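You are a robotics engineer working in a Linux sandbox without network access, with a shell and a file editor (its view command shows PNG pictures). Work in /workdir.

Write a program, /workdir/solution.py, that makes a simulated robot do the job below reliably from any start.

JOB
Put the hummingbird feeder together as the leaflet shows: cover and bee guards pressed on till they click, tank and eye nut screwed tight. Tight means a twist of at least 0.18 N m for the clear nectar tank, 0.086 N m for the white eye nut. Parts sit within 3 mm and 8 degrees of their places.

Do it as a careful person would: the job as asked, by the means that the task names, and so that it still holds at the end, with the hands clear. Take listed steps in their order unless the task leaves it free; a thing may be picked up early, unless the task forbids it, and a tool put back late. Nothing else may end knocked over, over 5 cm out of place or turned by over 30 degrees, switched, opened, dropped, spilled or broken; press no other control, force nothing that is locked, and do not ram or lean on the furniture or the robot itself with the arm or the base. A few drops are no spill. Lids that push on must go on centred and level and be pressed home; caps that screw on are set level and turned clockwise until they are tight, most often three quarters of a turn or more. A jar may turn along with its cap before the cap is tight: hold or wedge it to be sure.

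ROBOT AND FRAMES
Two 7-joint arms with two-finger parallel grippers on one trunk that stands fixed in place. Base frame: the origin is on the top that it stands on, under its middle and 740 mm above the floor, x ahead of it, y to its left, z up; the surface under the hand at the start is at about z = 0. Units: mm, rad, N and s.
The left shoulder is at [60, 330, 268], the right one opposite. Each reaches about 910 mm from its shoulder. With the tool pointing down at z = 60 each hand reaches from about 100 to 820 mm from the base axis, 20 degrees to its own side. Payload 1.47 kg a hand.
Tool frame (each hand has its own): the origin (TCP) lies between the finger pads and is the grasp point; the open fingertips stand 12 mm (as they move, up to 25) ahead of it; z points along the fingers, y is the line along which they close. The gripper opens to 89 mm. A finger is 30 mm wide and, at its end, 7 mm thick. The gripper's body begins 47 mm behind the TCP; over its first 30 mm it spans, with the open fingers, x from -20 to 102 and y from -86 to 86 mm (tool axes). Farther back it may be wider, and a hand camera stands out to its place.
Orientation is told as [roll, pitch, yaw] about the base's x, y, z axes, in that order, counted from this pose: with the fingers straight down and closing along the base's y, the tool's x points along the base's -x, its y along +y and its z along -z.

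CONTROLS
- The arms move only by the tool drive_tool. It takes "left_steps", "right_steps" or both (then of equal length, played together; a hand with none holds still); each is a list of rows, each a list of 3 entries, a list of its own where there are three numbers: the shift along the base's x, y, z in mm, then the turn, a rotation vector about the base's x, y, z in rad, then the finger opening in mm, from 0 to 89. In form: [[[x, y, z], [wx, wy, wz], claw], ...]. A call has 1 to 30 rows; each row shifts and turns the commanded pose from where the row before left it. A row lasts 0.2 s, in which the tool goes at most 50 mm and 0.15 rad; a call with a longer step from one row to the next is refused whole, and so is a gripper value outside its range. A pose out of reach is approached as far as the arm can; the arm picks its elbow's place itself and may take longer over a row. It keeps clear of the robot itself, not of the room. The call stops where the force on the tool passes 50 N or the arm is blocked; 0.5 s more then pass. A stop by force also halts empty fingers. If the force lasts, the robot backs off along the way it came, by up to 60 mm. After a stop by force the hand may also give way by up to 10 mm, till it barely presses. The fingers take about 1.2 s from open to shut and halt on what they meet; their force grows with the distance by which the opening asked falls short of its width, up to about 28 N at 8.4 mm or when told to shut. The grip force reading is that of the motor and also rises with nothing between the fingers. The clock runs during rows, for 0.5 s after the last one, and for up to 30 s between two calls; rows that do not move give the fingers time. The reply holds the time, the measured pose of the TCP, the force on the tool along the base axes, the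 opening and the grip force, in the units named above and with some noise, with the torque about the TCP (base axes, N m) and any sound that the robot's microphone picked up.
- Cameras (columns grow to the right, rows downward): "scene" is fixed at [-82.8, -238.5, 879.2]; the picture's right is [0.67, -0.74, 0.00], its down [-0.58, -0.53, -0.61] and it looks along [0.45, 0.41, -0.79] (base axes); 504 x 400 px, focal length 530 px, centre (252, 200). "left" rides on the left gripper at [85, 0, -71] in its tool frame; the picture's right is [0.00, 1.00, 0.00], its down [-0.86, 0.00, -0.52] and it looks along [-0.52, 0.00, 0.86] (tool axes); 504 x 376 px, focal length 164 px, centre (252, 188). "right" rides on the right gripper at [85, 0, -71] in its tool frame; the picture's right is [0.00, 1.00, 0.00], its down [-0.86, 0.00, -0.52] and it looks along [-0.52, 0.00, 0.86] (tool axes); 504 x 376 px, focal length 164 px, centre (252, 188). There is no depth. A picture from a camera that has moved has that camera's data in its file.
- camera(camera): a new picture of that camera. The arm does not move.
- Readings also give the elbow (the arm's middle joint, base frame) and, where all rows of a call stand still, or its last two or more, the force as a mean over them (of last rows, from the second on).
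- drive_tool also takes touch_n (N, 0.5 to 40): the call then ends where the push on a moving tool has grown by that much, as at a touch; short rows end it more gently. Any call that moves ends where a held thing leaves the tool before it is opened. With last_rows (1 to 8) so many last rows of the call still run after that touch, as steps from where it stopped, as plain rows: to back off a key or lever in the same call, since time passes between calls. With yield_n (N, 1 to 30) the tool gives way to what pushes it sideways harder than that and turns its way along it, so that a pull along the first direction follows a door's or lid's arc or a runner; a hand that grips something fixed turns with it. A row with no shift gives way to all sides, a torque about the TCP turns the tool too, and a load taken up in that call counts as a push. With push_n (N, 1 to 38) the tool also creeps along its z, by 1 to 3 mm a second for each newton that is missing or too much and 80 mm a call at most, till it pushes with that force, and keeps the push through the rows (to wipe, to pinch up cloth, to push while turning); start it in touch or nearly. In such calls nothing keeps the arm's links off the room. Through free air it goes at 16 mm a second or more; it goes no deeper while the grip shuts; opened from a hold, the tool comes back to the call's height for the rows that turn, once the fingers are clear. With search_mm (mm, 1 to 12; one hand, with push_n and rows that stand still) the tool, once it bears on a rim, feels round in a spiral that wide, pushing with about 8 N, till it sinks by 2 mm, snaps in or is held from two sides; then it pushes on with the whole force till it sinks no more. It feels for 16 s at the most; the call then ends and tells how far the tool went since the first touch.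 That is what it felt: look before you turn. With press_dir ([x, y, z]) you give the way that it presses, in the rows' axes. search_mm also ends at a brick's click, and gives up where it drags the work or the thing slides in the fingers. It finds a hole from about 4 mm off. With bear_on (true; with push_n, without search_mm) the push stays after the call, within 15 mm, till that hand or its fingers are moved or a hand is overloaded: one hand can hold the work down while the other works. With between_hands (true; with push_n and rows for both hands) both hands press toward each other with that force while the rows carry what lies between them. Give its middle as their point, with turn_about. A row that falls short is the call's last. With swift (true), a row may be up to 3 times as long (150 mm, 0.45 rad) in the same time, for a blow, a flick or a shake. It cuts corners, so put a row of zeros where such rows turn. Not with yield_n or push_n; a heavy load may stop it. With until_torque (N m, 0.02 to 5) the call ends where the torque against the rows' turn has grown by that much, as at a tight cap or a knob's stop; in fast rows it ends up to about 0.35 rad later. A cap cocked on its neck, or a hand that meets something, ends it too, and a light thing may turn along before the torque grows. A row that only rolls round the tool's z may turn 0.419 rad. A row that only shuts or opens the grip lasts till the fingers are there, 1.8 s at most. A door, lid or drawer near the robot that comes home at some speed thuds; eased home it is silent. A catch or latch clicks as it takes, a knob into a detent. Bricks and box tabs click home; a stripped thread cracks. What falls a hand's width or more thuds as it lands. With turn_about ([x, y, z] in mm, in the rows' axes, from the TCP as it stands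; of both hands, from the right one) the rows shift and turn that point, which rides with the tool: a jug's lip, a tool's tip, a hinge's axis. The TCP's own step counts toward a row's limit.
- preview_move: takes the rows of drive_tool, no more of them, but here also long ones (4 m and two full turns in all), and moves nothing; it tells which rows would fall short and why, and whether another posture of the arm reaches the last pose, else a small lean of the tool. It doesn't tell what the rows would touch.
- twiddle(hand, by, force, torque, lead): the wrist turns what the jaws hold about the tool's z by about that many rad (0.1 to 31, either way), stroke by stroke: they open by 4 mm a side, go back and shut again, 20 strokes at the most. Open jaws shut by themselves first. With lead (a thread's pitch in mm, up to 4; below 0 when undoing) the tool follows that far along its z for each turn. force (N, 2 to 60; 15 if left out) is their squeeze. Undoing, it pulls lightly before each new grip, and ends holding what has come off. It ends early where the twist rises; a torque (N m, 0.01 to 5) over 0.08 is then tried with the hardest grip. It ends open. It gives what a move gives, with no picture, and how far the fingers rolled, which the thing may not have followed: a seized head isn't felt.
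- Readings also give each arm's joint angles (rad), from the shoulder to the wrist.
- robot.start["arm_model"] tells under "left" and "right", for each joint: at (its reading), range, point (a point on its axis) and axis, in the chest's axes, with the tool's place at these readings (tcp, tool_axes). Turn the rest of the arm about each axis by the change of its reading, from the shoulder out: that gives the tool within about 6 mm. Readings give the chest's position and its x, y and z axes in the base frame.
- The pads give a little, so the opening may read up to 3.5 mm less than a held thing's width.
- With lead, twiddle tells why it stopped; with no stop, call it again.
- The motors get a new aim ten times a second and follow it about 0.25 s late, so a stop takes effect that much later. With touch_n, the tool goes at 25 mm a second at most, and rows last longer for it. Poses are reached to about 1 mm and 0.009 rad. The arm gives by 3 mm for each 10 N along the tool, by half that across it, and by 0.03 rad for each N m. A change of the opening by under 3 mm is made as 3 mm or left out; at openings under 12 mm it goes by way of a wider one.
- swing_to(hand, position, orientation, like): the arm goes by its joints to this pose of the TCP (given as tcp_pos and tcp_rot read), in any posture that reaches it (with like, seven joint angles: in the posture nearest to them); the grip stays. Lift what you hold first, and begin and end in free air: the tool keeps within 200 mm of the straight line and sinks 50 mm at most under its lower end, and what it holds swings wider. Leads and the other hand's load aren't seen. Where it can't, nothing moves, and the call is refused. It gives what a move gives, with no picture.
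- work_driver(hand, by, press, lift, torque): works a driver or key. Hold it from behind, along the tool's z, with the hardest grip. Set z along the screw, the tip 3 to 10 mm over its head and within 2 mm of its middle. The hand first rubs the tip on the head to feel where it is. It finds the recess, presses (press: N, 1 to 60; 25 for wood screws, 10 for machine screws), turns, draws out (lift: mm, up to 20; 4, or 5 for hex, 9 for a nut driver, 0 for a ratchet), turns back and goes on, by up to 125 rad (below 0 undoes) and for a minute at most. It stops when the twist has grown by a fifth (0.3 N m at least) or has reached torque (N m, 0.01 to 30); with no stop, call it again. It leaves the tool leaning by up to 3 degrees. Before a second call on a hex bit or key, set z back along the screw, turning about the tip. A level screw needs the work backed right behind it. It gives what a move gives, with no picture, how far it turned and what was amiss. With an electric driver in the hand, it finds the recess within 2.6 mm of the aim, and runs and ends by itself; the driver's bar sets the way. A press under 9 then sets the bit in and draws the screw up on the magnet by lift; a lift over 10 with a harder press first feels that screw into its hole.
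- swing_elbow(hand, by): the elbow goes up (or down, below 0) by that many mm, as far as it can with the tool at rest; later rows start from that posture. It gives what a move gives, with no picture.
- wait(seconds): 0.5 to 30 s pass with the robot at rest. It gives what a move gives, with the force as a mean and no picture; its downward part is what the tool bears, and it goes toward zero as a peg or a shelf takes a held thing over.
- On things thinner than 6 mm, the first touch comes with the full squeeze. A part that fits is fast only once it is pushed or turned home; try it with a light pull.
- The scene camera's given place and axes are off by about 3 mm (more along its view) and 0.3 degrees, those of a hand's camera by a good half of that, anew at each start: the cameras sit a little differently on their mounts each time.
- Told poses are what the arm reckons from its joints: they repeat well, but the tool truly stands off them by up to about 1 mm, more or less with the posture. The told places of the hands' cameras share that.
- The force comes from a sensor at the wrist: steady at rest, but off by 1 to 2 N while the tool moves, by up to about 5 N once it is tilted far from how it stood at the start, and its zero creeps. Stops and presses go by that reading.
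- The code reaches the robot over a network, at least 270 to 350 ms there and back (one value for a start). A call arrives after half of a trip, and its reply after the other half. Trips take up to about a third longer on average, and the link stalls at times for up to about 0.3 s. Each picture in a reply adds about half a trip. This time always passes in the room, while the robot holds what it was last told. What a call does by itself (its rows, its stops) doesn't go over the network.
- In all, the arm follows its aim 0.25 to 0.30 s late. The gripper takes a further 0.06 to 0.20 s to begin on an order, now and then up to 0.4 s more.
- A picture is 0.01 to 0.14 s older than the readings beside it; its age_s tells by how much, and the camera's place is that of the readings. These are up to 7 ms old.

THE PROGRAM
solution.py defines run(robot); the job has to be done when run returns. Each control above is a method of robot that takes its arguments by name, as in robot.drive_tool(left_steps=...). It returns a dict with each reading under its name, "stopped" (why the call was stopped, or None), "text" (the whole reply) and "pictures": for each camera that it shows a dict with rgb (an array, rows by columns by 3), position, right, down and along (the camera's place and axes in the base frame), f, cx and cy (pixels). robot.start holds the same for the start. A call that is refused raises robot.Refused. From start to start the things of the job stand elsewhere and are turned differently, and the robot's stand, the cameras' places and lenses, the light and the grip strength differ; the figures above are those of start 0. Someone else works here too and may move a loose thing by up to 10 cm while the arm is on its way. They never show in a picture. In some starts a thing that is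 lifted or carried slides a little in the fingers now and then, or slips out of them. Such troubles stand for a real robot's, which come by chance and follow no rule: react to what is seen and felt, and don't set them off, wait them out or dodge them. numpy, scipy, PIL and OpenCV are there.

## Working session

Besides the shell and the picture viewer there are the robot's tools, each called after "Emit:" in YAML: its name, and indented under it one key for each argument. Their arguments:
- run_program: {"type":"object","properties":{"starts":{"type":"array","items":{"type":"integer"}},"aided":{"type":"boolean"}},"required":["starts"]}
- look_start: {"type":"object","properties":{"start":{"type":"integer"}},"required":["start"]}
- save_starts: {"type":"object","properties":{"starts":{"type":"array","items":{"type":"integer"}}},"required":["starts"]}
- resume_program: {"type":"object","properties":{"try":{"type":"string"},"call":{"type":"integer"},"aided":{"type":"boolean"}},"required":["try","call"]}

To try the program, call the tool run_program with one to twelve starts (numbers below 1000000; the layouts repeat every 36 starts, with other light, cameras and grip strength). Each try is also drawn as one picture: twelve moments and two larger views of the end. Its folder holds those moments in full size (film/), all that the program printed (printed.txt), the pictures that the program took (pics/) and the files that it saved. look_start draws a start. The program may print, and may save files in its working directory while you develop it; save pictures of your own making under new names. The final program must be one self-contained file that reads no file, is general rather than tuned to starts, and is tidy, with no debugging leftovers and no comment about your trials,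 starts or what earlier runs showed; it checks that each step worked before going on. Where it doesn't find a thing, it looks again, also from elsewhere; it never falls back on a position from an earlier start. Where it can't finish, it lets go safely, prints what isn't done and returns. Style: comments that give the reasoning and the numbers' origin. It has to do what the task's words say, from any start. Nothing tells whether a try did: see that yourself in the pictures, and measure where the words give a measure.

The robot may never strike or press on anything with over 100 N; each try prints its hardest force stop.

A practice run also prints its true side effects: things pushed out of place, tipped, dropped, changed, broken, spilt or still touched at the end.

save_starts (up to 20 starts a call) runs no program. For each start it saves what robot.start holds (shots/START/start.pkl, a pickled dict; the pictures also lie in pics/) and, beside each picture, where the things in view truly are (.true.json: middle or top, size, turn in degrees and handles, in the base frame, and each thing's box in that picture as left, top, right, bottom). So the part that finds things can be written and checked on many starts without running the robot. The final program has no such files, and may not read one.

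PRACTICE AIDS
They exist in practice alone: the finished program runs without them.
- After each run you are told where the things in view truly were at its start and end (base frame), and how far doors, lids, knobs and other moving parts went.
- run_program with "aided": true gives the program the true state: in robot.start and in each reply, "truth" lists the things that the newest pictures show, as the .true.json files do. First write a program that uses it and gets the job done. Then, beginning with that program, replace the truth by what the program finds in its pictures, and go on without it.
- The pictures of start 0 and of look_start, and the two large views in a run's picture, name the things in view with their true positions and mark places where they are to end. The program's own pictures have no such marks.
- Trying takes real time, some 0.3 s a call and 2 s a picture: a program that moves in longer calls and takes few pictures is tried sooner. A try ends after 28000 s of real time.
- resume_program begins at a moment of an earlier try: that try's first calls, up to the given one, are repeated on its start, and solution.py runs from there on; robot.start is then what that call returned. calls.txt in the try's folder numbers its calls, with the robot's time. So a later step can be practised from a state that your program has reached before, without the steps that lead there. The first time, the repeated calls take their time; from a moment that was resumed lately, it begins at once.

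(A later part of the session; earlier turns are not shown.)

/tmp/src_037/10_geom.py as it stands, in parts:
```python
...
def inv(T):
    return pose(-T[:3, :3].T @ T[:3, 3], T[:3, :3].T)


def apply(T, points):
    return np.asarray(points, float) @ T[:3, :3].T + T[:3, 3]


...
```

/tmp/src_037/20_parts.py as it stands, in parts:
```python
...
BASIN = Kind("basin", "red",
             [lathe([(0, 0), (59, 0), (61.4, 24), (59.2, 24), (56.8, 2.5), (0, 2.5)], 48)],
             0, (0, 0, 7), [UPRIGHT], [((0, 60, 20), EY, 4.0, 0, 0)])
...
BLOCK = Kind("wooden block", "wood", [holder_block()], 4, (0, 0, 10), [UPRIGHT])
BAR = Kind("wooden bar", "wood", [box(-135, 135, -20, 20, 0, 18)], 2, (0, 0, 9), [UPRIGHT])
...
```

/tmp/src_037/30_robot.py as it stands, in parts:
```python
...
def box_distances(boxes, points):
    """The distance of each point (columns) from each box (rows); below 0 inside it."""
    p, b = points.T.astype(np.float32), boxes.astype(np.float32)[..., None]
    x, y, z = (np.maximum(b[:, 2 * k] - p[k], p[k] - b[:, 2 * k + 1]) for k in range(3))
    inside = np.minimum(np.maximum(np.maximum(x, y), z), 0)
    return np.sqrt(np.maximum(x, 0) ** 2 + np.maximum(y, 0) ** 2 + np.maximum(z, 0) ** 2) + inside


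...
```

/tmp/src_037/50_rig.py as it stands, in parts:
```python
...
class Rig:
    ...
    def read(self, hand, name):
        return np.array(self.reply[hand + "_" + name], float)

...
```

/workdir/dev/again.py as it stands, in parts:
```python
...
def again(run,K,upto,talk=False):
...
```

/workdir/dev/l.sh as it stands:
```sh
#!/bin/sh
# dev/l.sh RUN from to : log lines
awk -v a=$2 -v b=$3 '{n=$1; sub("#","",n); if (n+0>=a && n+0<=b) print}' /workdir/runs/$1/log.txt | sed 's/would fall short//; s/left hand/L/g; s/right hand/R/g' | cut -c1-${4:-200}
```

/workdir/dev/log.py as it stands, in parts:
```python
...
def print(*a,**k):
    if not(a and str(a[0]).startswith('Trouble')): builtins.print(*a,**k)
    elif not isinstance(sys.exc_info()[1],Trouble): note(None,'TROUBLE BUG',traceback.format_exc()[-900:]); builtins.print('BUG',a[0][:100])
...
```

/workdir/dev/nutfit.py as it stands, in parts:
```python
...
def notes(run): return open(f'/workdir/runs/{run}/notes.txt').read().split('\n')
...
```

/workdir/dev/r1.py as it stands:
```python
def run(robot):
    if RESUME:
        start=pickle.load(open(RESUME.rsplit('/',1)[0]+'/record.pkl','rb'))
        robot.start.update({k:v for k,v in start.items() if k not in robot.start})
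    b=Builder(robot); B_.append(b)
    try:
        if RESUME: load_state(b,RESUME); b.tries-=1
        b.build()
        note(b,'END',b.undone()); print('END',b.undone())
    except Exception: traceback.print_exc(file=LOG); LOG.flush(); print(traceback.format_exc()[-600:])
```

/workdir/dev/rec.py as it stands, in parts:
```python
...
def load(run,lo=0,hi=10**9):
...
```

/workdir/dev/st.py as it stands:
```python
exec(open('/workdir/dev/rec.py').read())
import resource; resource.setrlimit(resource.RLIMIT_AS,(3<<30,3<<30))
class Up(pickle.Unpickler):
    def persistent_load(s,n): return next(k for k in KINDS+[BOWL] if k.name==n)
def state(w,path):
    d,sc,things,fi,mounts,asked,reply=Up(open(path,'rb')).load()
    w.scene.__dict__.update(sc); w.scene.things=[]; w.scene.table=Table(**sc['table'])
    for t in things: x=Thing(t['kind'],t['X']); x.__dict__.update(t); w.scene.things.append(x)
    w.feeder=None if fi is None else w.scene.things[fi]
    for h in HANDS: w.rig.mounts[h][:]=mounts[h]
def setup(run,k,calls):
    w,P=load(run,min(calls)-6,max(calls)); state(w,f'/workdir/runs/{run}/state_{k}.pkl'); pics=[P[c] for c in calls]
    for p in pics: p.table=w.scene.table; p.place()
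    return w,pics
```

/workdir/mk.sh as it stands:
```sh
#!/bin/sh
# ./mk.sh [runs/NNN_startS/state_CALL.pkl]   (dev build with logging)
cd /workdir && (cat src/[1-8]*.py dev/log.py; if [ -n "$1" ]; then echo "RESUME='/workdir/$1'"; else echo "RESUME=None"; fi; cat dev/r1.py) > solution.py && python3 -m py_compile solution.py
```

```bash
cd /workdir; cat runs/038_start34/notes.txt | cut -c1-170 | grep -v "twist\|tighten" | head -50; dev/l.sh 038_start34 10 24 220; ./mk.sh runs/037_start8/state_776.pkl
```

```text
#0 1340s ===== eye nut try 1
#0 1342s plan eye nut [164.7 312.9  14.2] yaw 163.1 tilt 103.4 None
#11 1368s plan eye nut [163.7 312.9  14.3] yaw 163.1 tilt 103.9 None
#27 1411s PUSH eye nut right [148.8 259.   31.5] yaw -30.0 tilt 145.6 [37.5  64.95  0.  ]
#32 1416s ===== eye nut try 2
#32 1419s plan eye nut [167.3 326.   14.1] yaw 160.7 tilt 103.0 None
#37 1427s plan eye nut [168.7 325.8  14.1] yaw 159.5 tilt 103.0 None
#45 1452s PUSH eye nut right [155.3 268.4  29.8] yaw 150.0 tilt 128.4 [37.5  64.95  0.  ]
#50 1462s ===== eye nut try 3
#50 1464s plan eye nut [168.1 380.2  12.9] yaw -152.8 tilt 97.5 None
#54 1475s plan eye nut [167.8 380.4  12.8] yaw -151.9 tilt 97.1 None
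#66 1509s PUSH eye nut left [175.9 327.7  32.3] yaw -15.0 tilt 142.0 [19.41 72.44  0.  ]
#72 1516s ===== eye nut try 4
#72 1517s plan eye nut [160.8 415.3  14.2] yaw -88.0 tilt 103.8 left Spot cost 4.46 w 29.4 lean 36>58 to [601. 263.   2.]
#78 1526s inspect eye nut True [161.3 415.4  14.4] yaw -87.3 tilt 104.0 (0.63, 0.87, 2) 19
#78 1527s plan eye nut [161.3 415.4  14.4] yaw -87.3 tilt 104.0 left Spot cost 11.29 w 22.2 lean 29>28 to [590. 242.  14.]
#98 1554s held eye nut [-0.34  0.06  1.28] [-1.13 -0.04  0.77] moved 0.82 found 0.48 0.53
#100 1556s TROUBLE the eye nut has slipped out
#106 1570s ===== eye nut try 5
#106 1570s plan eye nut [695.2 344.4  11.1] yaw 90.4 tilt 82.4 left Spot cost 1.86 w 8.2 lean 15>58 to [596. 260.   2.]
#111 1579s inspect eye nut True [707.  365.7  14.1] yaw 161.7 tilt 103.1 (0.56, 0.98, 2) 19
#111 1580s plan eye nut [707.  365.7  14.1] yaw 161.7 tilt 103.1 left Spot cost 24.50 w 22.2 lean 14>13 to [590. 242.  14.]
#130 1604s held eye nut [-0.63 -0.44  1.09] [ 0.09 -2.54  0.11] moved 0.78 found 0.63 0.74
#136 1612s ===== eye nut try 6
#136 1614s plan eye nut [590.4 241.9  14. ] yaw -30.2 tilt 103.0 left Spot cost 4.27 w 29.4 lean 28>58 to [602. 266.   3.]
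#142 1620s inspect eye nut True [591.4 241.6  14.2] yaw -29.7 tilt 103.7 (0.61, 0.96, 2) 19
#142 1623s plan eye nut [591.4 241.6  14.2] yaw -29.7 tilt 103.7 left Spot cost 4.67 w 29.4 lean 29>58 to [600. 266.   3.]
#160 1642s held eye nut [-0.67  0.04  0.93] [ 1.03  0.77 -0.29] moved 0.37 found 0.70 0.66
#164 1648s ===== eye nut try 7
#164 1648s plan eye nut [600.3 265.5   3.2] yaw -0.3 tilt 16.7 left Spot cost 0.47 w 29.4 lean 2>15 to [380. 180.   0.]
#170 1656s inspect eye nut True [600.1 268.7   0. ] yaw 4.3 tilt 0.2 (0.63, 0.97, 2) 19
#170 1656s plan eye nut [600.1 268.7   0. ] yaw 4.3 tilt 0.2 left Seat cost 0.31 w 8.2 lean 0>0 to [338. -72. 188.]
#184 1681s held eye nut [-0.67 -0.41  1.45] [-0.16  0.19 -0.02] moved 0.72 found 0.88 0.80
#184 1681s feeder rain hat [337.1 -71.4  16. ] yaw -157.2 tilt 0.0 0.93 turn 0.00 0.93 [337.1 -71.4  16. ] yaw -157.2 tilt 0.0
#186 1692s touch eye nut [-0.87 -0.52  6.74]
#190 1750s pull 2.80
#285 2389s feeder rain hat [336.2 -71.1  16. ] yaw -157.2 tilt 0.0 0.84 turn -25.00 0.84 [336.3 -71.2  16. ] yaw 177.8 tilt 0.0
#285 2389s seated eye nut [-0.68 -1.25 -0.3 ] 15.58 0.99 0.29
#288 2395s END []
10 dri r 3  p [144.3, 200.8, 101.5] r [ 0.8   0.05 -0.21] F [-0.6, -1.0, -0.1] Tz -0.03 op 88.5 sw 16 q7 -2.035 
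11 cam r 
#11 1368s plan eye nut [163.7 312.9  14.3] yaw 163.1 tilt 103.9 None
12 dri r 1  p [144.2, 200.7, 101.4] r [ 0.8   0.05 -0.21] F [-0.3, -0.9, -0.1] Tz -0.02 op 0.0 sw 16 q7 -2.035 
13 pre r 
14 dri r 30  p [157.9, 73.0, 290.1] r [-0.4   0.1  -1.45] F [-1.0, -0.6, 0.5] Tz -0.04 op 0.0 sw -10 q7 -0.801 
15 dri r 23  p [172.7, 326.2, 58.8] r [ 0.3   0.9  -0.01] F [-1.6, -0.2, -0.2] Tz -0.08 op 0.0 sw 53 q7 -1.941 
16 swi r 0 {'by': 400} p [173.5, 326.0, 58.7] r [ 0.3   0.9  -0.01] F [-1.7, -0.1, -0.2] Tz -0.08 op 0.0 sw 13 q7 -2.321 ['R out of reach, approached as far as the arm can: row 1']
17 pre r ["R : row 1 (row 1: the arm would meet the robot's body; short by 25.0 mm and 0.017 rad; another posture of the arm reaches the last pose)"]
18 dri r 1  p [173.1, 326.1, 58.7] r [ 0.3   0.9  -0.01] F [-1.4, -0.3, -0.4] Tz -0.09 op 0.0 sw 13 q7 -2.318 
19 pre r 
20 dri r 30  p [184.6, 241.7, 131.1] r [-0.09 -0.61  2.78] F [-1.5, -0.5, -0.7] Tz -0.1 op 0.0 sw -6 q7 1.018 
21 dri r 6  p [147.4, 259.9, 62.0] r [-0.   -0.6   2.62] F [-1.5, -0.5, 0.2] Tz -0.1 op 0.0 sw -6 q7 1.1 
22 pre r 
23 dri r 1  p [149.7, 258.8, 60.8] r [-0.   -0.6   2.62] F [-1.7, -0.4, 0.0] Tz -0.1 op 0.0 sw -6 q7 1.094 
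24 dri r 8 {'touch_n': 4} p [148.2, 258.6, 31.4] r [ 0.01 -0.6   2.62] F [-1.3, -0.2, 0.3] Tz -0.08 op 0.0 sw -6 q7 1.051 
```

Emit:
resume_program:
  try: "037_start8"
  call: 776

```text
start 8: the program ran to its end; ended at 1856 s after 224 calls; force stops 0; side effects: none; picture: runs/039_start8/film.png
truly, at the start (base frame, mm): feeder basin middle [306.0, 157.0, 12.0], turned -96.0 degrees; green perch middle [255.0, 26.0, 8.0], turned -19.0 degrees; white feeder flower middle [413.0, 56.0, 6.0], turned 158.0 degrees; green perch middle [309.0, -48.0, 8.0], turned -123.0 degrees; white feeder flower middle [285.0, -165.0, 6.0], turned -110.0 degrees; green perch middle [158.0, 85.0, 8.0], turned 163.0 degrees; white feeder flower middle [72.0, -169.0, 6.0], turned -104.0 degrees; green perch middle [41.0, -98.0, 8.0], turned -53.0 degrees; white feeder flower middle [219.0, -187.0, 6.0], turned -178.0 degrees; red rain hat middle [425.0, 375.0, 15.0], turned -92.0 degrees; feeder cover middle [212.0, 345.0, 16.0], turned -88.0 degrees; yellow bee guard middle [222.0, -34.0, 8.0], turned -33.0 degrees; yellow bee guard middle [366.0, -197.0, 8.0], turned 154.0 degrees; yellow bee guard middle [320.0, -291.0, 8.0], turned 8.0 degrees; yellow bee guard middle [353.0, 24.0, 8.0], turned -129.0 degrees; clear nectar tank middle [219.0, 511.0, 27.0], turned 145.0 degrees
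truly, at the end (base frame, mm): feeder basin middle [311.0, 150.0, 12.0], turned -141.0 degrees; green perch middle [392.0, 111.0, 29.0], turned -26.0 degrees; white feeder flower middle [352.0, 129.0, 34.0], turned -98.0 degrees; green perch middle [229.0, 189.0, 29.0], turned 154.0 degrees; white feeder flower middle [290.0, 107.0, 34.0], turned -116.0 degrees; green perch middle [349.0, 231.0, 29.0], turned 64.0 degrees; green perch middle [272.0, 69.0, 29.0], turned -116.0 degrees; white feeder flower middle [268.0, 169.0, 34.0], turned -132.0 degrees; red rain hat middle [310.0, 150.0, 151.0], turned -133.0 degrees; green ant moat middle [310.0, 150.0, 177.0], turned 145.0 degrees; feeder cover middle [311.0, 150.0, 32.0], turned 154.0 degrees; yellow bee guard middle [352.0, 130.0, 47.0], turned -15.0 degrees; yellow bee guard middle [269.0, 170.0, 47.0], turned 175.0 degrees; yellow bee guard middle [330.0, 192.0, 47.0], turned -31.0 degrees; yellow bee guard middle [291.0, 109.0, 47.0], turned -169.0 degrees; clear nectar tank middle [311.0, 150.0, 114.0], turned 69.0 degrees
END []
```

```bash
cd /workdir; cat runs/039_start8/notes.txt | cut -c1-170 | grep -v "twist\|tighten" | head -40; dev/l.sh 038_start34 24 27 220; dev/l.sh 038_start34 41 46 220;  dev/l.sh 038_start34 78 101 220
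```

```text
#0 1273s ===== eye nut try 1
#0 1277s plan eye nut [112.5 204.9  14.1] yaw -57.8 tilt 103.3 None
#8 1299s plan eye nut [112.5 205.6  14.2] yaw -57.5 tilt 103.6 None
#20 1333s PUSH eye nut left [ 91.4 218.9  30.4] yaw 60.0 tilt 126.4 [ 64.95 -37.5    0.  ]
#34 1357s ===== eye nut try 2
#34 1359s plan eye nut [164.5 209.7  14.3] yaw 31.3 tilt 103.7 right Spot cost 11.13 w 22.2 lean 17>17 to [ 421. -260.   14.]
#40 1371s inspect eye nut True [165.  209.4  14.3] yaw 31.1 tilt 103.6 (0.59, 0.95, 2) 20
#40 1372s plan eye nut [165.  209.4  14.3] yaw 31.1 tilt 103.6 right Spot cost 11.23 w 22.2 lean 17>17 to [ 421. -260.   14.]
#59 1408s held eye nut [-2.23  0.03  1.79] [ 0.49 -0.23  0.65] moved 0.69 found 0.92 0.94
#67 1423s ===== eye nut try 3
#67 1427s plan eye nut [ 421.2 -260.5   14.4] yaw 90.2 tilt 103.2 left Spot cost 4.45 w 29.4 lean 28>58 to [ 374. -160.    3.]
#76 1448s inspect eye nut True [ 420.3 -260.6   14.2] yaw 89.3 tilt 103.5 (0.77, 0.91, 2) 20
#76 1451s plan eye nut [ 420.3 -260.6   14.2] yaw 89.3 tilt 103.5 left Spot cost 4.71 w 29.4 lean 36>58 to [ 337. -101.    2.]
#89 1468s held eye nut [-0.93 -0.16  1.93] [-1.51  0.27  1.09] moved 0.85 found 0.80 0.85
#97 1485s ===== eye nut try 4
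#97 1485s plan eye nut [ 336.7 -100.6    1.5] yaw -75.1 tilt 9.5 right Seat cost 0.46 w 8.2 lean 10>0 to [309. 149. 188.]
#107 1503s inspect eye nut True [ 336.6 -102.1    0. ] yaw 100.5 tilt 0.1 (0.72, 0.95, 2) 20
#107 1503s plan eye nut [ 336.6 -102.1    0. ] yaw 100.5 tilt 0.1 right Seat cost 0.22 w 8.2 lean 0>0 to [309. 149. 188.]
#118 1523s held eye nut [-3.38 -0.03  3.21] [-0.15  8.91 -0.7 ] moved 1.60 found 0.73 0.72
#118 1523s feeder rain hat [310.2 149.   16. ] yaw -14.6 tilt 0.0 0.85 turn 0.00 0.85 [310.2 149.   16. ] yaw -14.6 tilt 0.0
#120 1534s touch eye nut [ 0.52 -0.25  6.92]
#124 1598s pull 1.90
#222 2212s feeder rain hat [310.3 148.7  16. ] yaw -14.6 tilt 0.0 0.86 turn -11.00 0.86 [310.3 148.8  16. ] yaw -25.6 tilt 0.0
#222 2212s seated eye nut [ 0.44  1.22 -1.24] 6.66 0.64 0.35
#224 2215s END []
24 dri r 8 {'touch_n': 4} p [148.2, 258.6, 31.4] r [ 0.01 -0.6   2.62] F [-1.3, -0.2, 0.3] Tz -0.08 op 0.0 sw -6 q7 1.051 
25 dri r 19 {'touch_n': 5} p [159.0, 276.8, 32.0] r [ 0.01 -0.6   2.61] F [-1.3, -0.5, 0.1] Tz -0.09 op 0.0 sw -7 q7 1.086 ['stopped in row 8 (R): touch']
26 dri r 1  p [156.6, 272.9, 31.5] r [ 0.   -0.6   2.62] F [-1.5, -0.5, 0.0] Tz -0.1 op 0.0 sw -7 q7 1.077 
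27 dri r 1  p [156.2, 271.9, 61.0] r [ 0.01 -0.59  2.62] F [-1.5, -0.6, 0.0] Tz -0.11 op 0.0 sw -7 q7 1.124 
#27 1411s PUSH eye nut right [148.8 259.   31.5] yaw -30.0 tilt 145.6 [37.5  64.95  0.  ]
41 pre r 
42 dri r 8 {'touch_n': 4} p [155.3, 269.1, 30.3] r [-0.    0.9  -0.53] F [-1.8, -0.2, -0.1] Tz -0.11 op 0.0 sw 15 q7 -2.218 
43 dri r 19 {'touch_n': 5} p [193.9, 332.9, 30.4] r [-0.    0.9  -0.52] F [-1.5, -0.9, 0.7] Tz -0.11 op 0.0 sw 16 q7 -2.054 
44 dri r 1  p [191.4, 329.2, 30.7] r [ 0.    0.9  -0.52] F [-1.7, -0.3, -0.1] Tz -0.12 op 0.0 sw 16 q7 -2.065 
45 dri r 1  p [191.2, 328.7, 58.0] r [-0.    0.9  -0.52] F [-1.8, -0.8, -0.2] Tz -0.17 op 0.0 sw 15 q7 -2.03 
#45 1452s PUSH eye nut right [155.3 268.4  29.8] yaw 150.0 tilt 128.4 [37.5  64.95  0.  ]
46 pre r 
78 cam l 
#78 1526s inspect eye nut True [161.3 415.4  14.4] yaw -87.3 tilt 104.0 (0.63, 0.87, 2) 19
#78 1527s plan eye nut [161.3 415.4  14.4] yaw -87.3 tilt 104.0 left Spot cost 11.29 w 22.2 lean 29>28 to [590. 242.  14.]
79 dri l 1  p [223.8, 417.7, 66.6] r [ 0.01 -0.63 -3.12] F [1.1, 0.6, 0.2] Tz 0.06 op 33.8 sw 0 q7 -0.164 
80 dri l 2  p [184.0, 418.8, 53.0] r [ 0.07 -0.51 -3.13] F [1.2, 0.3, 0.1] Tz 0.02 op 33.8 sw -1 q7 -0.267 
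81 pre l 
82 dri l 1  p [185.4, 418.8, 53.2] r [ 0.07 -0.51 -3.13] F [1.1, 0.3, -0.2] Tz 0.02 op 33.8 sw -1 q7 -0.269 
83 dri l 1  p [185.1, 418.4, 53.3] r [ 0.06 -0.5  -3.12] F [1.0, 0.5, 0.1] Tz 0.04 op 33.8 sw -1 q7 -0.26 
84 dri l 6 {'touch_n': 5} p [172.2, 416.9, 32.7] r [ 0.06 -0.51 -3.12] F [1.2, 0.5, 0.2] Tz 0.04 op 33.8 sw -1 q7 -0.251 
85 dri l 1  p [173.8, 416.8, 31.8] r [ 0.06 -0.51 -3.13] F [0.9, 0.2, -0.1] Tz 0.02 op 33.8 sw -1 q7 -0.248 
86 dri l 1  p [173.5, 416.7, 31.7] r [ 0.06 -0.51 -3.13] F [1.0, 0.0, 0.1] Tz 0.01 op 22.0 sw -1 q7 -0.248 
87 dri l 3  p [173.3, 417.6, 55.3] r [ 0.07 -0.5  -3.13] F [1.4, 0.3, -0.2] Tz 0.01 op 22.0 sw -2 q7 -0.283 
88 pre l 
89 dri l 18  p [539.7, 274.8, 80.1] r [-0.   -0.49 -2.09] F [0.5, 0.2, -0.7] Tz 0.0 op 22.0 sw -3 q7 0.757 
90 cam l 
91 pre l 
92 dri l 3  p [621.6, 297.9, 81.9] r [ 0.01 -0.49 -2.09] F [0.7, 0.6, 0.0] Tz -0.01 op 22.0 sw -3 q7 0.798 
93 cam l 
94 dri l 2  p [584.7, 233.3, 102.4] r [-0.01 -0.49 -2.09] F [1.3, 0.5, -0.2] Tz -0.05 op 22.0 sw -4 q7 0.873 
95 cam l 
96 pre l 
97 dri l 3  p [626.9, 307.2, 103.0] r [ 0.01 -0.49 -2.1 ] F [1.2, 0.0, -0.6] Tz -0.07 op 17.5 sw -4 q7 0.812 
98 cam l 
#98 1554s held eye nut [-0.34  0.06  1.28] [-1.13 -0.04  0.77] moved 0.82 found 0.48 0.53
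99 pre l 
100 dri l 5  p [626.8, 305.5, 101.0] r [ 0.   -0.49 -2.08] F [0.9, 0.1, -0.1] Tz -0.04 op 0.0 sw -4 q7 0.824 ['stopped in row 1 (L): the held thing left the tool']
#100 1556s TROUBLE the eye nut has slipped out
101 pre l 
```

```bash
cd /workdir; ./mk.sh; cat runs/037_start2/notes.txt | cut -c1-190 | grep -v "twist\|tighten\|plan\|inspect\|press " | sed -n 1,200p
```

```text
#43 69s survey [] bar0:0.72 blo0:0.62 hat0:0.93 bas0:0.78 cov0:0.75 flo0:0.76 flo0:0.73 flo0:0.72 flo0:0.70 tan1:0.69 nut1:0.67 per4:0.66 per0:0.66 moa0:0.62 per0:0.62 per0:0.53 gua0:0.62 gu
#43 69s ===== cover try 1
#61 96s mount left [ 0.97 -0.68  0.17 -0.47  1.77 -1.48] 0.85 5 [475.6 252.6  -0.1] yaw 0.0 tilt 0.1
#79 112s TROUBLE the grip on the cover failed
#79 112s ===== cover try 2
#106 137s held cover [-0.01 -0.1   0.21] [-0.24 -0.34  0.  ] moved 0.24 found 0.86 0.86
#112 145s touch cover [ 0.47 -0.46  0.92]
#122 157s feeder covered basin [474.9 252.   16. ] yaw -60.0 tilt 0.0 0.96 turn 0.00 0.96 [474.9 252.   16. ] yaw -60.0 tilt 0.0
#122 158s ===== perch try 1
#147 181s held perch [-1.35  0.02  1.28] [-0.14 -0.55 -0.31] moved 0.49 found 0.81 0.83
#147 181s feeder covered basin [475.  252.6  16. ] yaw -60.0 tilt 0.0 0.95 turn 0.00 0.95 [475.  252.6  16. ] yaw -60.0 tilt 0.0
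#154 190s touch perch [ 0.84 -0.53 -0.15]
#161 195s feeder covered basin [475.  251.9  16. ] yaw -59.6 tilt 0.0 0.92 turn 0.00 0.92 [475.  251.9  16. ] yaw -59.6 tilt 0.0
#161 195s seated perch [ 0.76 -0.66 -4.01] 0.59 1.00 0.56
#161 195s ===== perch try 1
#181 215s held perch [-1.57 -0.05 -0.15] [-0.17  1.08  0.7 ] moved 1.72 found 0.66 0.85
#181 215s feeder covered basin [474.7 251.2  16. ] yaw -59.7 tilt 0.0 0.94 turn 0.00 0.94 [474.7 251.2  16. ] yaw -59.7 tilt 0.0
#185 221s touch perch [ 0.82  0.22 -0.17]
#193 228s feeder covered basin [475.5 249.2  16. ] yaw -59.4 tilt 0.0 0.91 turn 0.00 0.91 [475.5 249.2  16. ] yaw -59.4 tilt 0.0
#193 228s seated perch [-1.15  0.58 -0.09] 3.44 0.97 0.73
#193 228s ===== perch try 1
#219 271s held perch [ 0.01 -0.26 -0.33] [0.64 0.23 0.16] moved 0.50 found 0.75 0.81
#225 278s ===== perch try 2
#247 303s held perch [-1.05 -0.   -0.12] [ 0.44 -0.45  0.71] moved 1.06 found 0.68 0.72
#247 303s feeder covered basin [475.5 249.2  16. ] yaw -59.5 tilt 0.0 0.93 turn 0.00 0.93 [475.5 249.2  16. ] yaw -59.5 tilt 0.0
#254 312s touch perch [ 0.05 -0.1   0.21]
#260 318s feeder covered basin [475.  249.7  16. ] yaw -58.8 tilt 0.0 0.93 turn 0.00 0.93 [475.  249.7  16. ] yaw -58.8 tilt 0.0
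#260 318s seated perch [-0.19 -0.25  0.83] 3.06 0.99 0.64
#260 318s ===== perch try 1
#279 339s held perch [-1.22 -0.12  1.22] [ 0.1  -0.77 -0.07] moved 0.44 found 0.83 0.88
#279 339s feeder covered basin [474.9 249.7  16. ] yaw -58.7 tilt 0.0 0.94 turn 0.00 0.94 [474.9 249.7  16. ] yaw -58.7 tilt 0.0
#282 347s touch perch [ 1.02 -0.17 -0.2 ]
#289 353s feeder covered basin [475.2 250.4  16. ] yaw -59.1 tilt 0.0 0.91 turn 0.00 0.91 [475.2 250.4  16. ] yaw -59.1 tilt 0.0
#289 354s seated perch [ 0.74  0.98 -5.03] 0.51 1.00 0.46
#289 354s ===== flower try 1
#310 373s held flower [ 0.36 -0.27  0.87] [ 0.36 -0.61  0.36] moved 1.21 found 0.64 0.82
#310 373s feeder covered basin [475.3 250.1  16. ] yaw -59.1 tilt 0.0 0.92 turn 0.00 0.92 [475.3 250.1  16. ] yaw -59.1 tilt 0.0
#312 380s touch flower [ 0.74 -0.38  0.02]
#318 385s feeder covered basin [476.2 249.8  16. ] yaw -58.9 tilt 0.0 0.92 turn 0.00 0.92 [476.2 249.8  16. ] yaw -58.9 tilt 0.0
#318 385s seated flower [0.14 0.42 0.23] 0.49 0.92 0.68
#318 385s ===== flower try 1
#335 402s held flower [-0.26  0.11  0.97] [-0.16 -1.02  0.16] moved 0.68 found 0.77 0.82
#335 402s feeder covered basin [476.2 250.2  16. ] yaw -58.8 tilt 0.0 0.93 turn 0.00 0.93 [476.2 250.2  16. ] yaw -58.8 tilt 0.0
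#341 410s touch flower [ 0.24 -0.09 16.62]
#342 416s after search [ 0.94 -0.59 -0.28]
#349 422s feeder covered basin [476.9 249.6  16. ] yaw -58.7 tilt 0.0 0.92 turn 0.00 0.92 [476.9 249.6  16. ] yaw -58.7 tilt 0.0
#349 422s seated flower [ 0.5  -0.32 -0.54] 1.35 0.94 0.77
#349 422s ===== flower try 1
#366 441s held flower [-0.47 -0.21  0.89] [ 0.14 -0.61  0.22] moved 0.46 found 0.80 0.81
#366 441s feeder covered basin [476.9 249.   16. ] yaw -58.8 tilt 0.0 0.93 turn 0.00 0.93 [476.9 249.   16. ] yaw -58.8 tilt 0.0
#368 447s touch flower [ 0.83 -0.58  0.02]
#375 452s feeder covered basin [477.2 249.2  16. ] yaw -58.8 tilt 0.0 0.91 turn 0.00 0.91 [477.2 249.2  16. ] yaw -58.8 tilt 0.0
#375 453s seated flower [ 0.08 -0.31 -0.69] 0.82 0.94 0.74
#375 453s ===== flower try 1
#397 473s held flower [-0.79  0.27  0.68] [-0.05 -2.65  0.52] moved 0.47 found 0.81 0.84
#397 473s feeder covered basin [477.  249.6  16. ] yaw -58.6 tilt 0.0 0.94 turn 0.00 0.94 [477.  249.6  16. ] yaw -58.6 tilt 0.0
#402 483s touch flower [ 0.31  0.01 -0.08]
#408 487s feeder covered basin [477.4 249.7  16. ] yaw -58.7 tilt 0.0 0.95 turn 0.00 0.95 [477.4 249.7  16. ] yaw -58.7 tilt 0.0
#408 487s seated flower [-0.19 -0.08 -0.03] 0.82 0.93 0.75
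#408 487s ===== bee guard try 1
#427 507s held bee guard [-4.2   0.01  7.24] [-0.22 -6.03  0.21] moved 2.26 found 0.68 0.80
#427 507s feeder covered basin [477.5 249.7  16. ] yaw -58.7 tilt 0.0 0.88 turn 0.00 0.88 [477.5 249.7  16. ] yaw -58.7 tilt 0.0
#429 514s touch bee guard [-0.02  0.49  5.34]
#430 568s after search [4.58 0.79 1.24]
#439 583s feeder covered basin [481.7 249.3  16. ] yaw -57.6 tilt 0.0 0.84 turn 0.00 0.84 [481.7 249.3  16. ] yaw -57.6 tilt 0.0
#439 584s seated bee guard [-0.3  -0.17 -0.  ] 2.39 0.91 0.68
#439 584s ===== bee guard try 1
#455 604s held bee guard [-5.55  0.07  7.12] [-0.12  3.54  0.02] moved 1.14 found 0.75 0.81
#455 604s feeder covered basin [481.8 249.6  16. ] yaw -57.7 tilt 0.0 0.90 turn 0.00 0.90 [481.8 249.6  16. ] yaw -57.7 tilt 0.0
#461 616s touch bee guard [0.82 0.12 5.28]
#462 665s after search [3.82 0.62 1.18]
#482 714s feeder covered basin [484.6 248.8  16. ] yaw -57.3 tilt 0.0 0.91 turn 0.00 0.91 [484.6 248.8  16. ] yaw -57.3 tilt 0.0
#482 714s seated bee guard [-1.19  1.12  2.8 ] 13.29 0.96 0.70
#482 714s ===== bee guard try 1
#503 736s held bee guard [-2.73  0.08  3.15] [-0.52 -0.1  -0.2 ] moved 0.34 found 0.84 0.79
#503 736s feeder covered basin [484.5 248.2  16. ] yaw -57.4 tilt 0.0 0.86 turn 0.00 0.86 [484.5 248.2  16. ] yaw -57.4 tilt 0.0
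#509 747s touch bee guard [ 1.07 -0.53  4.91]
#510 802s after search [ 4.27 -0.13  1.01]
#527 841s feeder covered basin [487.  248.4  16. ] yaw -54.8 tilt 0.0 0.88 turn 0.00 0.88 [487.  248.4  16. ] yaw -54.8 tilt 0.0
#527 841s seated bee guard [-0.24 -0.06 -0.18] 4.05 0.93 0.75
#527 841s ===== bee guard try 1
#547 865s held bee guard [-4.19  0.17  5.74] [-0.01  3.93  0.11] moved 1.18 found 0.74 0.90
#547 866s feeder covered basin [487.2 248.9  16. ] yaw -55.1 tilt 0.0 0.93 turn 0.00 0.93 [487.2 248.9  16. ] yaw -55.1 tilt 0.0
#550 873s touch bee guard [ 0.71 -0.14  4.82]
#551 928s after search [ 4.51 -0.24  1.02]
#560 949s feeder covered basin [492.1 248.9  16. ] yaw -53.4 tilt 0.0 0.91 turn 0.00 0.91 [492.1 248.9  16. ] yaw -53.4 tilt 0.0
#560 949s seated bee guard [0.04 0.03 0.22] 1.35 0.95 0.74
#560 949s ===== tank try 1
#581 979s held tank [-1.78  0.1  -1.7 ] [-0.04 -2.74 -0.17] moved 4.68 found 0.58 0.56
#588 991s ===== tank try 2
#605 1012s held tank [0.61 0.07 2.77] [-0.05 -0.46 -0.3 ] moved 2.47 found 0.69 0.84
#605 1012s feeder covered basin [492.1 248.4  16. ] yaw -53.3 tilt 0.0 0.91 turn 0.00 0.91 [492.1 248.4  16. ] yaw -53.3 tilt 0.0
#609 1021s touch tank [ 0.83 -0.35  9.5 ]
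#613 1042s pull 1.70
#644 1129s feeder covered basin [494.6 247.2  16. ] yaw -59.7 tilt 0.0 0.83 turn 1.00 0.83 [494.6 247.2  16. ] yaw -59.7 tilt 0.0
#644 1129s seated tank [-0.01 -0.53  0.24] 0.44 0.85 0.82
#644 1129s ===== rain hat try 1
#661 1151s held rain hat [0.73 0.19 0.02] [ 0.13 -0.07 -0.04] moved 0.75 found 0.71 0.79
#661 1151s feeder covered basin [494.3 247.2  16. ] yaw -58.4 tilt 0.0 0.87 turn 0.00 0.87 [494.3 247.2  16. ] yaw -58.4 tilt 0.0
#669 1172s touch rain hat [ 0.32 -0.32 -0.17]
#676 1179s feeder rain hat [494.9 246.8  16. ] yaw -58.4 tilt 0.0 0.91 turn 0.00 0.91 [494.9 246.8  16. ] yaw -58.4 tilt 0.0
#676 1179s seated rain hat [-0.13  0.14 -0.17] 0.26 0.93 0.75
#676 1179s ===== ant moat try 1
#698 1201s held ant moat [-0.26 -0.1   0.12] [-0.05  1.04  0.18] moved 0.29 found 0.75 0.72
#698 1201s feeder rain hat [495.1 246.9  16. ] yaw -58.4 tilt 0.0 0.91 turn 0.00 0.91 [495.1 246.9  16. ] yaw -58.4 tilt 0.0
#703 1217s touch ant moat [-0.01 -0.04  0.14]
#710 1225s feeder rain hat [495.  246.8  16. ] yaw -58.4 tilt 0.0 0.89 turn 0.00 0.89 [495.  246.8  16. ] yaw -58.4 tilt 0.0
#710 1225s seated ant moat [ 0.01  0.09 -0.61] 0.63 0.91 0.87
#710 1225s ===== eye nut try 1
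#731 1254s held eye nut [ 4.65 -0.04 -3.95] [-0.21  2.61  0.43] moved 0.75 found 0.72 0.72
#735 1261s ===== eye nut try 2
#753 1287s held eye nut [ 3.18  0.57 -2.79] [-1.17  2.75 -0.06] moved 1.01 found 0.66 0.78
#761 1297s ===== eye nut try 3
#778 1327s held eye nut [ 7.56 -0.14 -5.68] [ -0.17 -17.09   0.67] moved 2.89 found 0.65 0.67
#786 1342s ===== eye nut try 4
#807 1379s held eye nut [ 0.49 -0.05 -2.42] [ 0.5   1.79 -2.85] moved 1.51 found 0.79 0.83
#807 1379s feeder rain hat [496.  246.4  16. ] yaw -58.4 tilt 0.0 0.89 turn -1.00 0.89 [496.  246.4  16. ] yaw -58.4 tilt 0.0
#811 1390s touch eye nut [-0.22  0.05  9.74]
#815 1453s pull 2.60
#910 1944s feeder rain hat [495.7 247.   16. ] yaw -58.4 tilt 0.0 0.89 turn -12.00 0.89 [495.6 246.9  16. ] yaw -70.4 tilt 0.0
#910 1944s seated eye nut [ 1.08 -0.66 -0.17] 6.94 0.55 0.20
#913 1951s END []
```

```bash
cd /workdir; python3 dev/crop.py 037_start2 "(495,247,30)" 150 408 560 605 644 661 676 710 807 910; grep -n "cam" runs/037_start2/log.txt | awk '{print $1}' | tr '\n' ' ' | cut -c400-1200; cat dev/crop.py
```

```text
92 358:295 373:308 375:310 384:316 386:318 393:321 395:323 407:333 409:335 425:347 427:349 434:352 436:354 448:364 450:366 460:373 462:375 469:378 471:380 488:395 490:397 502:406 504:408 511:411 513:413 527:425 529:427 544:437 546:439 553:442 555:444 566:453 568:455 602:480 604:482 611:485 613:487 629:501 631:503 661:525 663:527 670:530 672:532 687:545 689:547 706:558 708:560 715:563 718:566 733:579 735:581 748:591 750:593 762:603 764:605 812:642 814:644 821:647 823:649 835:659 837:661 853:674 855:676 862:679 864:681 881:696 883:698 896:708 898:710 905:713 908:716 923:729 925:731 935:738 937:740 950:751 952:753 966:764 968:766 980:776 982:778 996:789 999:792 1014:805 1016:807 1143:908 1145:910 
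exec(open('/workdir/dev/rec.py').read())
run=sys.argv[1]; c=np.array(eval(sys.argv[2]),float); R=float(sys.argv[3]); calls=list(map(int,sys.argv[4:]))
w,P=load(run,min(calls)-6,max(calls)); tiles=[]
for n in calls:
    n=max(k for k in P if k<=n); p=P[n]; uv=p.project(c); d=(c-p.eye)@p.axes[:,2]; s=170/(R/d*p.f)
    im=cv2.warpAffine(p.rgb,np.array([[s,0,170-s*uv[0]],[0,s,170-s*uv[1]]]),(340,340),flags=cv2.INTER_CUBIC); im=(np.clip(im/255,0,1)**.7*255).astype(np.uint8)[...,::-1].copy()
    cv2.putText(im,str(n),(4,16),0,.55,(0,255,255),2); tiles.append(im)
while len(tiles)%4 and len(tiles)>4: tiles.append(0*im)
cv2.imwrite('v/a.png',np.concatenate([np.concatenate(tiles[i:i+4],1) for i in range(0,len(tiles),4)]))
```

View /workdir/v/a.png

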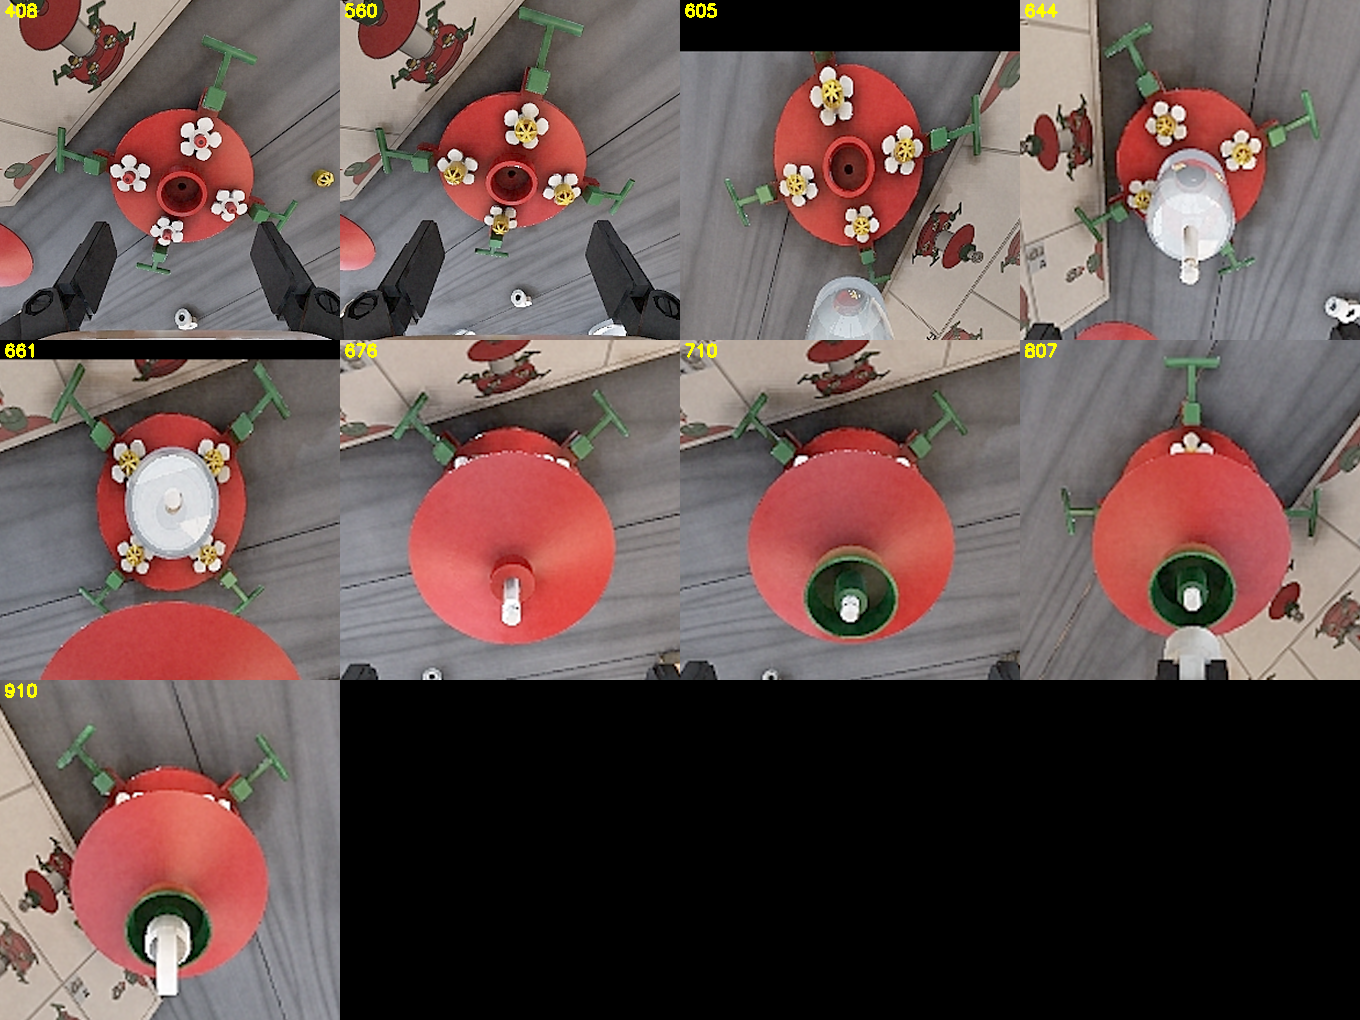

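```bash
cd /workdir; cat > /tmp/t.py <<'EOF'
exec(open('/workdir/dev/again.py').read())
import glob,re
for d in sorted(glob.glob('runs/03[3-7]_start*')):
    run=d[5:]; ks=sorted(int(re.findall(r'state_(\d+)',f)[0]) for f in glob.glob(d+'/state_*.pkl'))
    if not ks or ks[0]<10: continue
    out=[]
    for K in (ks[0],ks[-1]):
        dd,sc,things,fi,mounts,asked,reply=Up(open(f'{d}/state_{K}.pkl','rb')).load()
        t=things[fi] if fi is not None else next((t for t in things if t['kind'] is BASIN),None)
        if t is None: continue
        p=apply(inv(sc['leaflet']),t['X'][:3,3]); out.append((t['X'][:2,3].round(),p[:2].round()))
        wood=[round(box_distances(w['kind'].box,apply(inv(w['X']),t['X'][None,:3,3]))[0,0]) for w in things if w['kind'] in (BAR,BLOCK)]
    n=open(d+'/notes.txt').read()
    g=re.findall(r'touch bee guard \[(.*?)\]\n(#\d+ \d+s after search \[(.*?)\])?',n)
    print(run,*[f'{a} L{b}' for a,b in out],'wood',wood,' '.join(x[0].split()[-1]+('s' if x[1] else '') for x in g))
EOF
python3 /tmp/t.py; dev/l.sh 037_start2 427 440
```

```text
033_start12 [ 451. -209.] L[-102.  170.] [ 443. -209.] L[-111.  170.] wood [248, 299] 1.42 1.14 1.45 1.19
033_start14 [ 443. -225.] L[-211.   94.] [ 433. -230.] L[-221.   98.] wood [142, 367] 1.08 0.98 1.52 1.03
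033_start15 [388.  43.] L[-169.  -63.] [394.  39.] L[-163.  -66.] wood [147, 370] 1.66 1.39 6.07s 5.86s
033_start17 [385. -64.] L[-201.  236.] [378. -81.] L[-208.  218.] wood [245, 301] 1.24 1.31 0.94 5.2s
033_start18 [375. 128.] L[-202.   40.] [382. 126.] L[-195.   38.] wood [252, 365] 4.84s 1.33 5.65s 1.96
033_start20 [251. 175.] L[-337.   71.] [257. 144.] L[-329.   40.] wood [134, 378] 1.64 5.1s 4.77s 5.23s
033_start33 [350. -62.] L[-227.   65.] [349. -85.] L[-230.   42.] wood [132, 381] 1.48 1.48 1.44 1.11
033_start6 [ 345. -151.] L[-227.  100.] [ 346. -153.] L[-226.   98.] wood [351, 156, 750] 4.87s 1.53 1.28 1.52
034_start13 [359. -30.] L[-211.   88.] [368. -39.] L[-202.   78.] wood [178, 334] 4.95s 5.73s 5.85s 1.35
034_start16 [ 396. -220.] L[-193.   90.] [ 401. -221.] L[-188.   89.] wood [210, 311] 5.95s 1.22 1.77 1.23
034_start19 [276. 128.] L[-274.   53.] [290. 177.] L[-262.  102.] wood [168, 335] 5.1s 1.68 1.25 1.66
034_start2 [475. 253.] L[-103.   52.] [510. 247.] L[-68.  46.] wood [276, 343] 4.82s 5.29s 11.43s 11.31s 13.32s 12.92s 12.62s 13.01s 12.81s 12.61s 13.41s 12.81s 12.61s 12.73s 12.53s 12.13s 13.65s 13.35s 13.05s 12.84s 12.44s 12.24s 12.61s 12.31s 11.91s 13.03s 12.53s 12.33s
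034_start21 [343. 139.] L[-203.   98.] [348. 133.] L[-199.   92.] wood [144, 362] 6.05s 1.65 1.23 1.52
034_start4 [260. 166.] L[-312.   74.] [291. 268.] L[-282.  176.] wood [259, 255] 1.69 1.52 12.46s 12.06s 11.56s 13.28s 12.58s 12.48s 12.96s 12.86s 12.46s 13.7s 13.3s 13.3s 1.51 6.22s
034_start8 [308. 157.] L[-153.  180.] [308. 157.] L[-153.  180.] wood [202, 764] 
034_start9 [381. -12.] L[-195.  -72.] [383. -12.] L[-193.  -73.] wood [170, 352] 1.23 1.43 1.44 1.34
035_start22 [229.   8.] L[-311.   92.] [235.  -2.] L[-304.   81.] wood [363, 140] 5.33s 1.35 1.41 1.55
035_start23 [ 373. -107.] L[-210.  -89.] [ 379. -105.] L[-203.  -88.] wood [110, 498] 1.26 1.52 1.77 1.44
035_start24 [343.  86.] L[-236.   96.] [343.  86.] L[-236.   95.] wood [312, 190] 1.15 1.36 5.95s 2.85
035_start25 [377. -99.] L[-195.  -42.] [376. -96.] L[-196.  -40.] wood [116, 439] 5.53s 5.44s 5.81s 1.43
035_start26 [458. -57.] L[-115.   -3.] [466. -59.] L[-107.   -5.] wood [235, 349] 1.54 1.31 1.79 1.46
035_start27 [174.  34.] L[-406.  -69.] [181.  36.] L[-399.  -67.] wood [161, 422] 1.75 1.7 5.77s 1.82
035_start28 [371. 316.] L[-204.  131.] [372. 314.] L[-204.  129.] wood [279, 229] 1.44 1.41 6.04s 1.32
035_start29 [188.  29.] L[-383.   62.] [192.  23.] L[-379.   57.] wood [469, 118] 1.48 1.49 1.24 0.95
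036_start24 [343.  86.] L[-236.   96.] [343.  83.] L[-236.   93.] wood [314, 191] 5.65s 1.33 1.37 1.25
036_start30 [303. 204.] L[-273.  -41.] [322. 213.] L[-254.  -31.] wood [387, 115] 5.92s 5.27s 1.58 5.94s
036_start31 [ 359. -148.] L[-217.   99.] [ 363. -157.] L[-213.   89.] wood [341, 135] 1.24 1.62 1.47 1.67
036_start32 [442. 188.] L[-126.  135.] [448. 187.] L[-119.  134.] wood [252, 303] 1.63 1.11 1.24 0.63
036_start34 [343. -73.] L[-214.  -20.] [349. -85.] L[-208.  -33.] wood [380, 139] 5.43s 1.62 1.52 1.13
036_start35 [362. 114.] L[-214.  -35.] [367. 108.] L[-208.  -40.] wood [138, 386] 6.25s 5.22s 1.29 5.21s
037_start2 [475. 253.] L[-103.   52.] [495. 247.] L[-83.  46.] wood [264, 344] 5.34s 5.28s 4.91s 4.82s
037_start32 [442. 188.] L[-125.  135.] [447. 185.] L[-120.  133.] wood [250, 304] 5.26s 1.45 1.4 0.03
037_start34 [343. -72.] L[-214.  -20.] [338. -72.] L[-219.  -20.] wood [370, 91] 1.33 5.11s 1.43 0.17
037_start35 [361. 114.] L[-215.  -34.] [365. 107.] L[-210.  -41.] wood [385, 108] 1.62 1.58 5.19s 1.5
037_start4 [260. 166.] L[-312.   74.] [268. 172.] L[-304.   79.] wood [167, 351] 1.55 1.59 5.26s 1.21
037_start8 [308. 158.] L[-154.  180.] [309. 149.] L[-152.  172.] wood [196, 342] 5.04s 1.53 1.42 1.54
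427 cam l 
#427 507s held bee guard [-4.2   0.01  7.24] [-0.22 -6.03  0.21] moved 2.26 found 0.68 0.80
#427 507s feeder covered basin [477.5 249.7  16. ] yaw -58.7 tilt 0.0 0.88 turn 0.00 0.88 [477.5 249.7  16. ] yaw -58.7 tilt 0.0
428 dri l 2  p [516.2, 273.5, 82.1] r [ 0.   -0.   -2.86] F [0.3, -0.3, 0.1] Tz 0.0 op 14.8 sw 4 q7 0.332 
429 dri l 17 {'touch_n': 7} p [516.3, 273.9, 72.9] r [ 0.   -0.   -2.86] F [-0.1, -0.4, -0.1] Tz 0.0 op 14.8 sw 4 q7 0.325 ['stopped in row 10 (L): touch']
#429 514s touch bee guard [-0.02  0.49  5.34]
430 dri l 3 {'push_n': 9, 'search_mm': 3} p [520.9, 274.2, 68.8] r [ 0.    0.   -2.87] F [-0.8, 1.5, 7.1] Tz 0.0 op 14.8 sw 4 q7 0.314 ['the left tool went since the first touch: [3.1, 0.7, 0.1]']
#430 568s after search [4.58 0.79 1.24]
431 dri l 5 {'push_n': 15} p [521.9, 273.7, 67.8] r [ 0.    0.   -2.86] F [-3.3, 2.2, 14.8] Tz -0.02 op 14.8 sw 4 q7 0.321 ['heard: snap']
#431 572s press 15 [ 1.  -0.5 -1. ] [-3.3  2.2 14.8] ['snap']
432 dri l 6 {'push_n': 3} p [520.2, 273.8, 68.1] r [ 0.    0.   -2.86] F [0.5, 1.1, 3.1] Tz 0.01 op 14.8 sw 4 q7 0.323 
433 dri l 1  p [518.9, 273.5, 65.9] r [ 0.    0.   -2.86] F [-0.1, -0.1, -0.1] Tz 0.0 op 28.0 sw 4 q7 0.323 
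434 dri l 2  p [520.1, 273.6, 84.4] r [ 0.    0.   -2.86] F [-0.2, -0.2, -0.3] Tz 0.0 op 28.0 sw 3 q7 0.339 
435 pre l 
436 dri l 6  p [395.0, 225.3, 108.9] r [ 0.   -0.   -2.85] F [0.1, -0.2, -0.1] Tz -0.01 op 88.8 sw -2 q7 0.637 
437 cam l 
438 dri l 2  p [477.9, 250.5, 110.1] r [ 0.   -0.01 -2.85] F [0.2, -0.2, 0.1] Tz 0.01 op 88.8 sw 1 q7 0.461 
439 cam l 
#439 583s feeder covered basin [481.7 249.3  16. ] yaw -57.6 tilt 0.0 0.84 turn 0.00 0.84 [481.7 249.3  16. ] yaw -57.6 tilt 0.0
#439 584s seated bee guard [-0.3  -0.17 -0.  ] 2.39 0.91 0.68
#439 584s ===== bee guard try 1
#439 584s plan bee guard [430.4  15.3   0. ] yaw -42.3 tilt 0.0 left Seat cost 0.85 w 16.0 lean 0>0 to [506. 210.  39.]
440 pre l 
```

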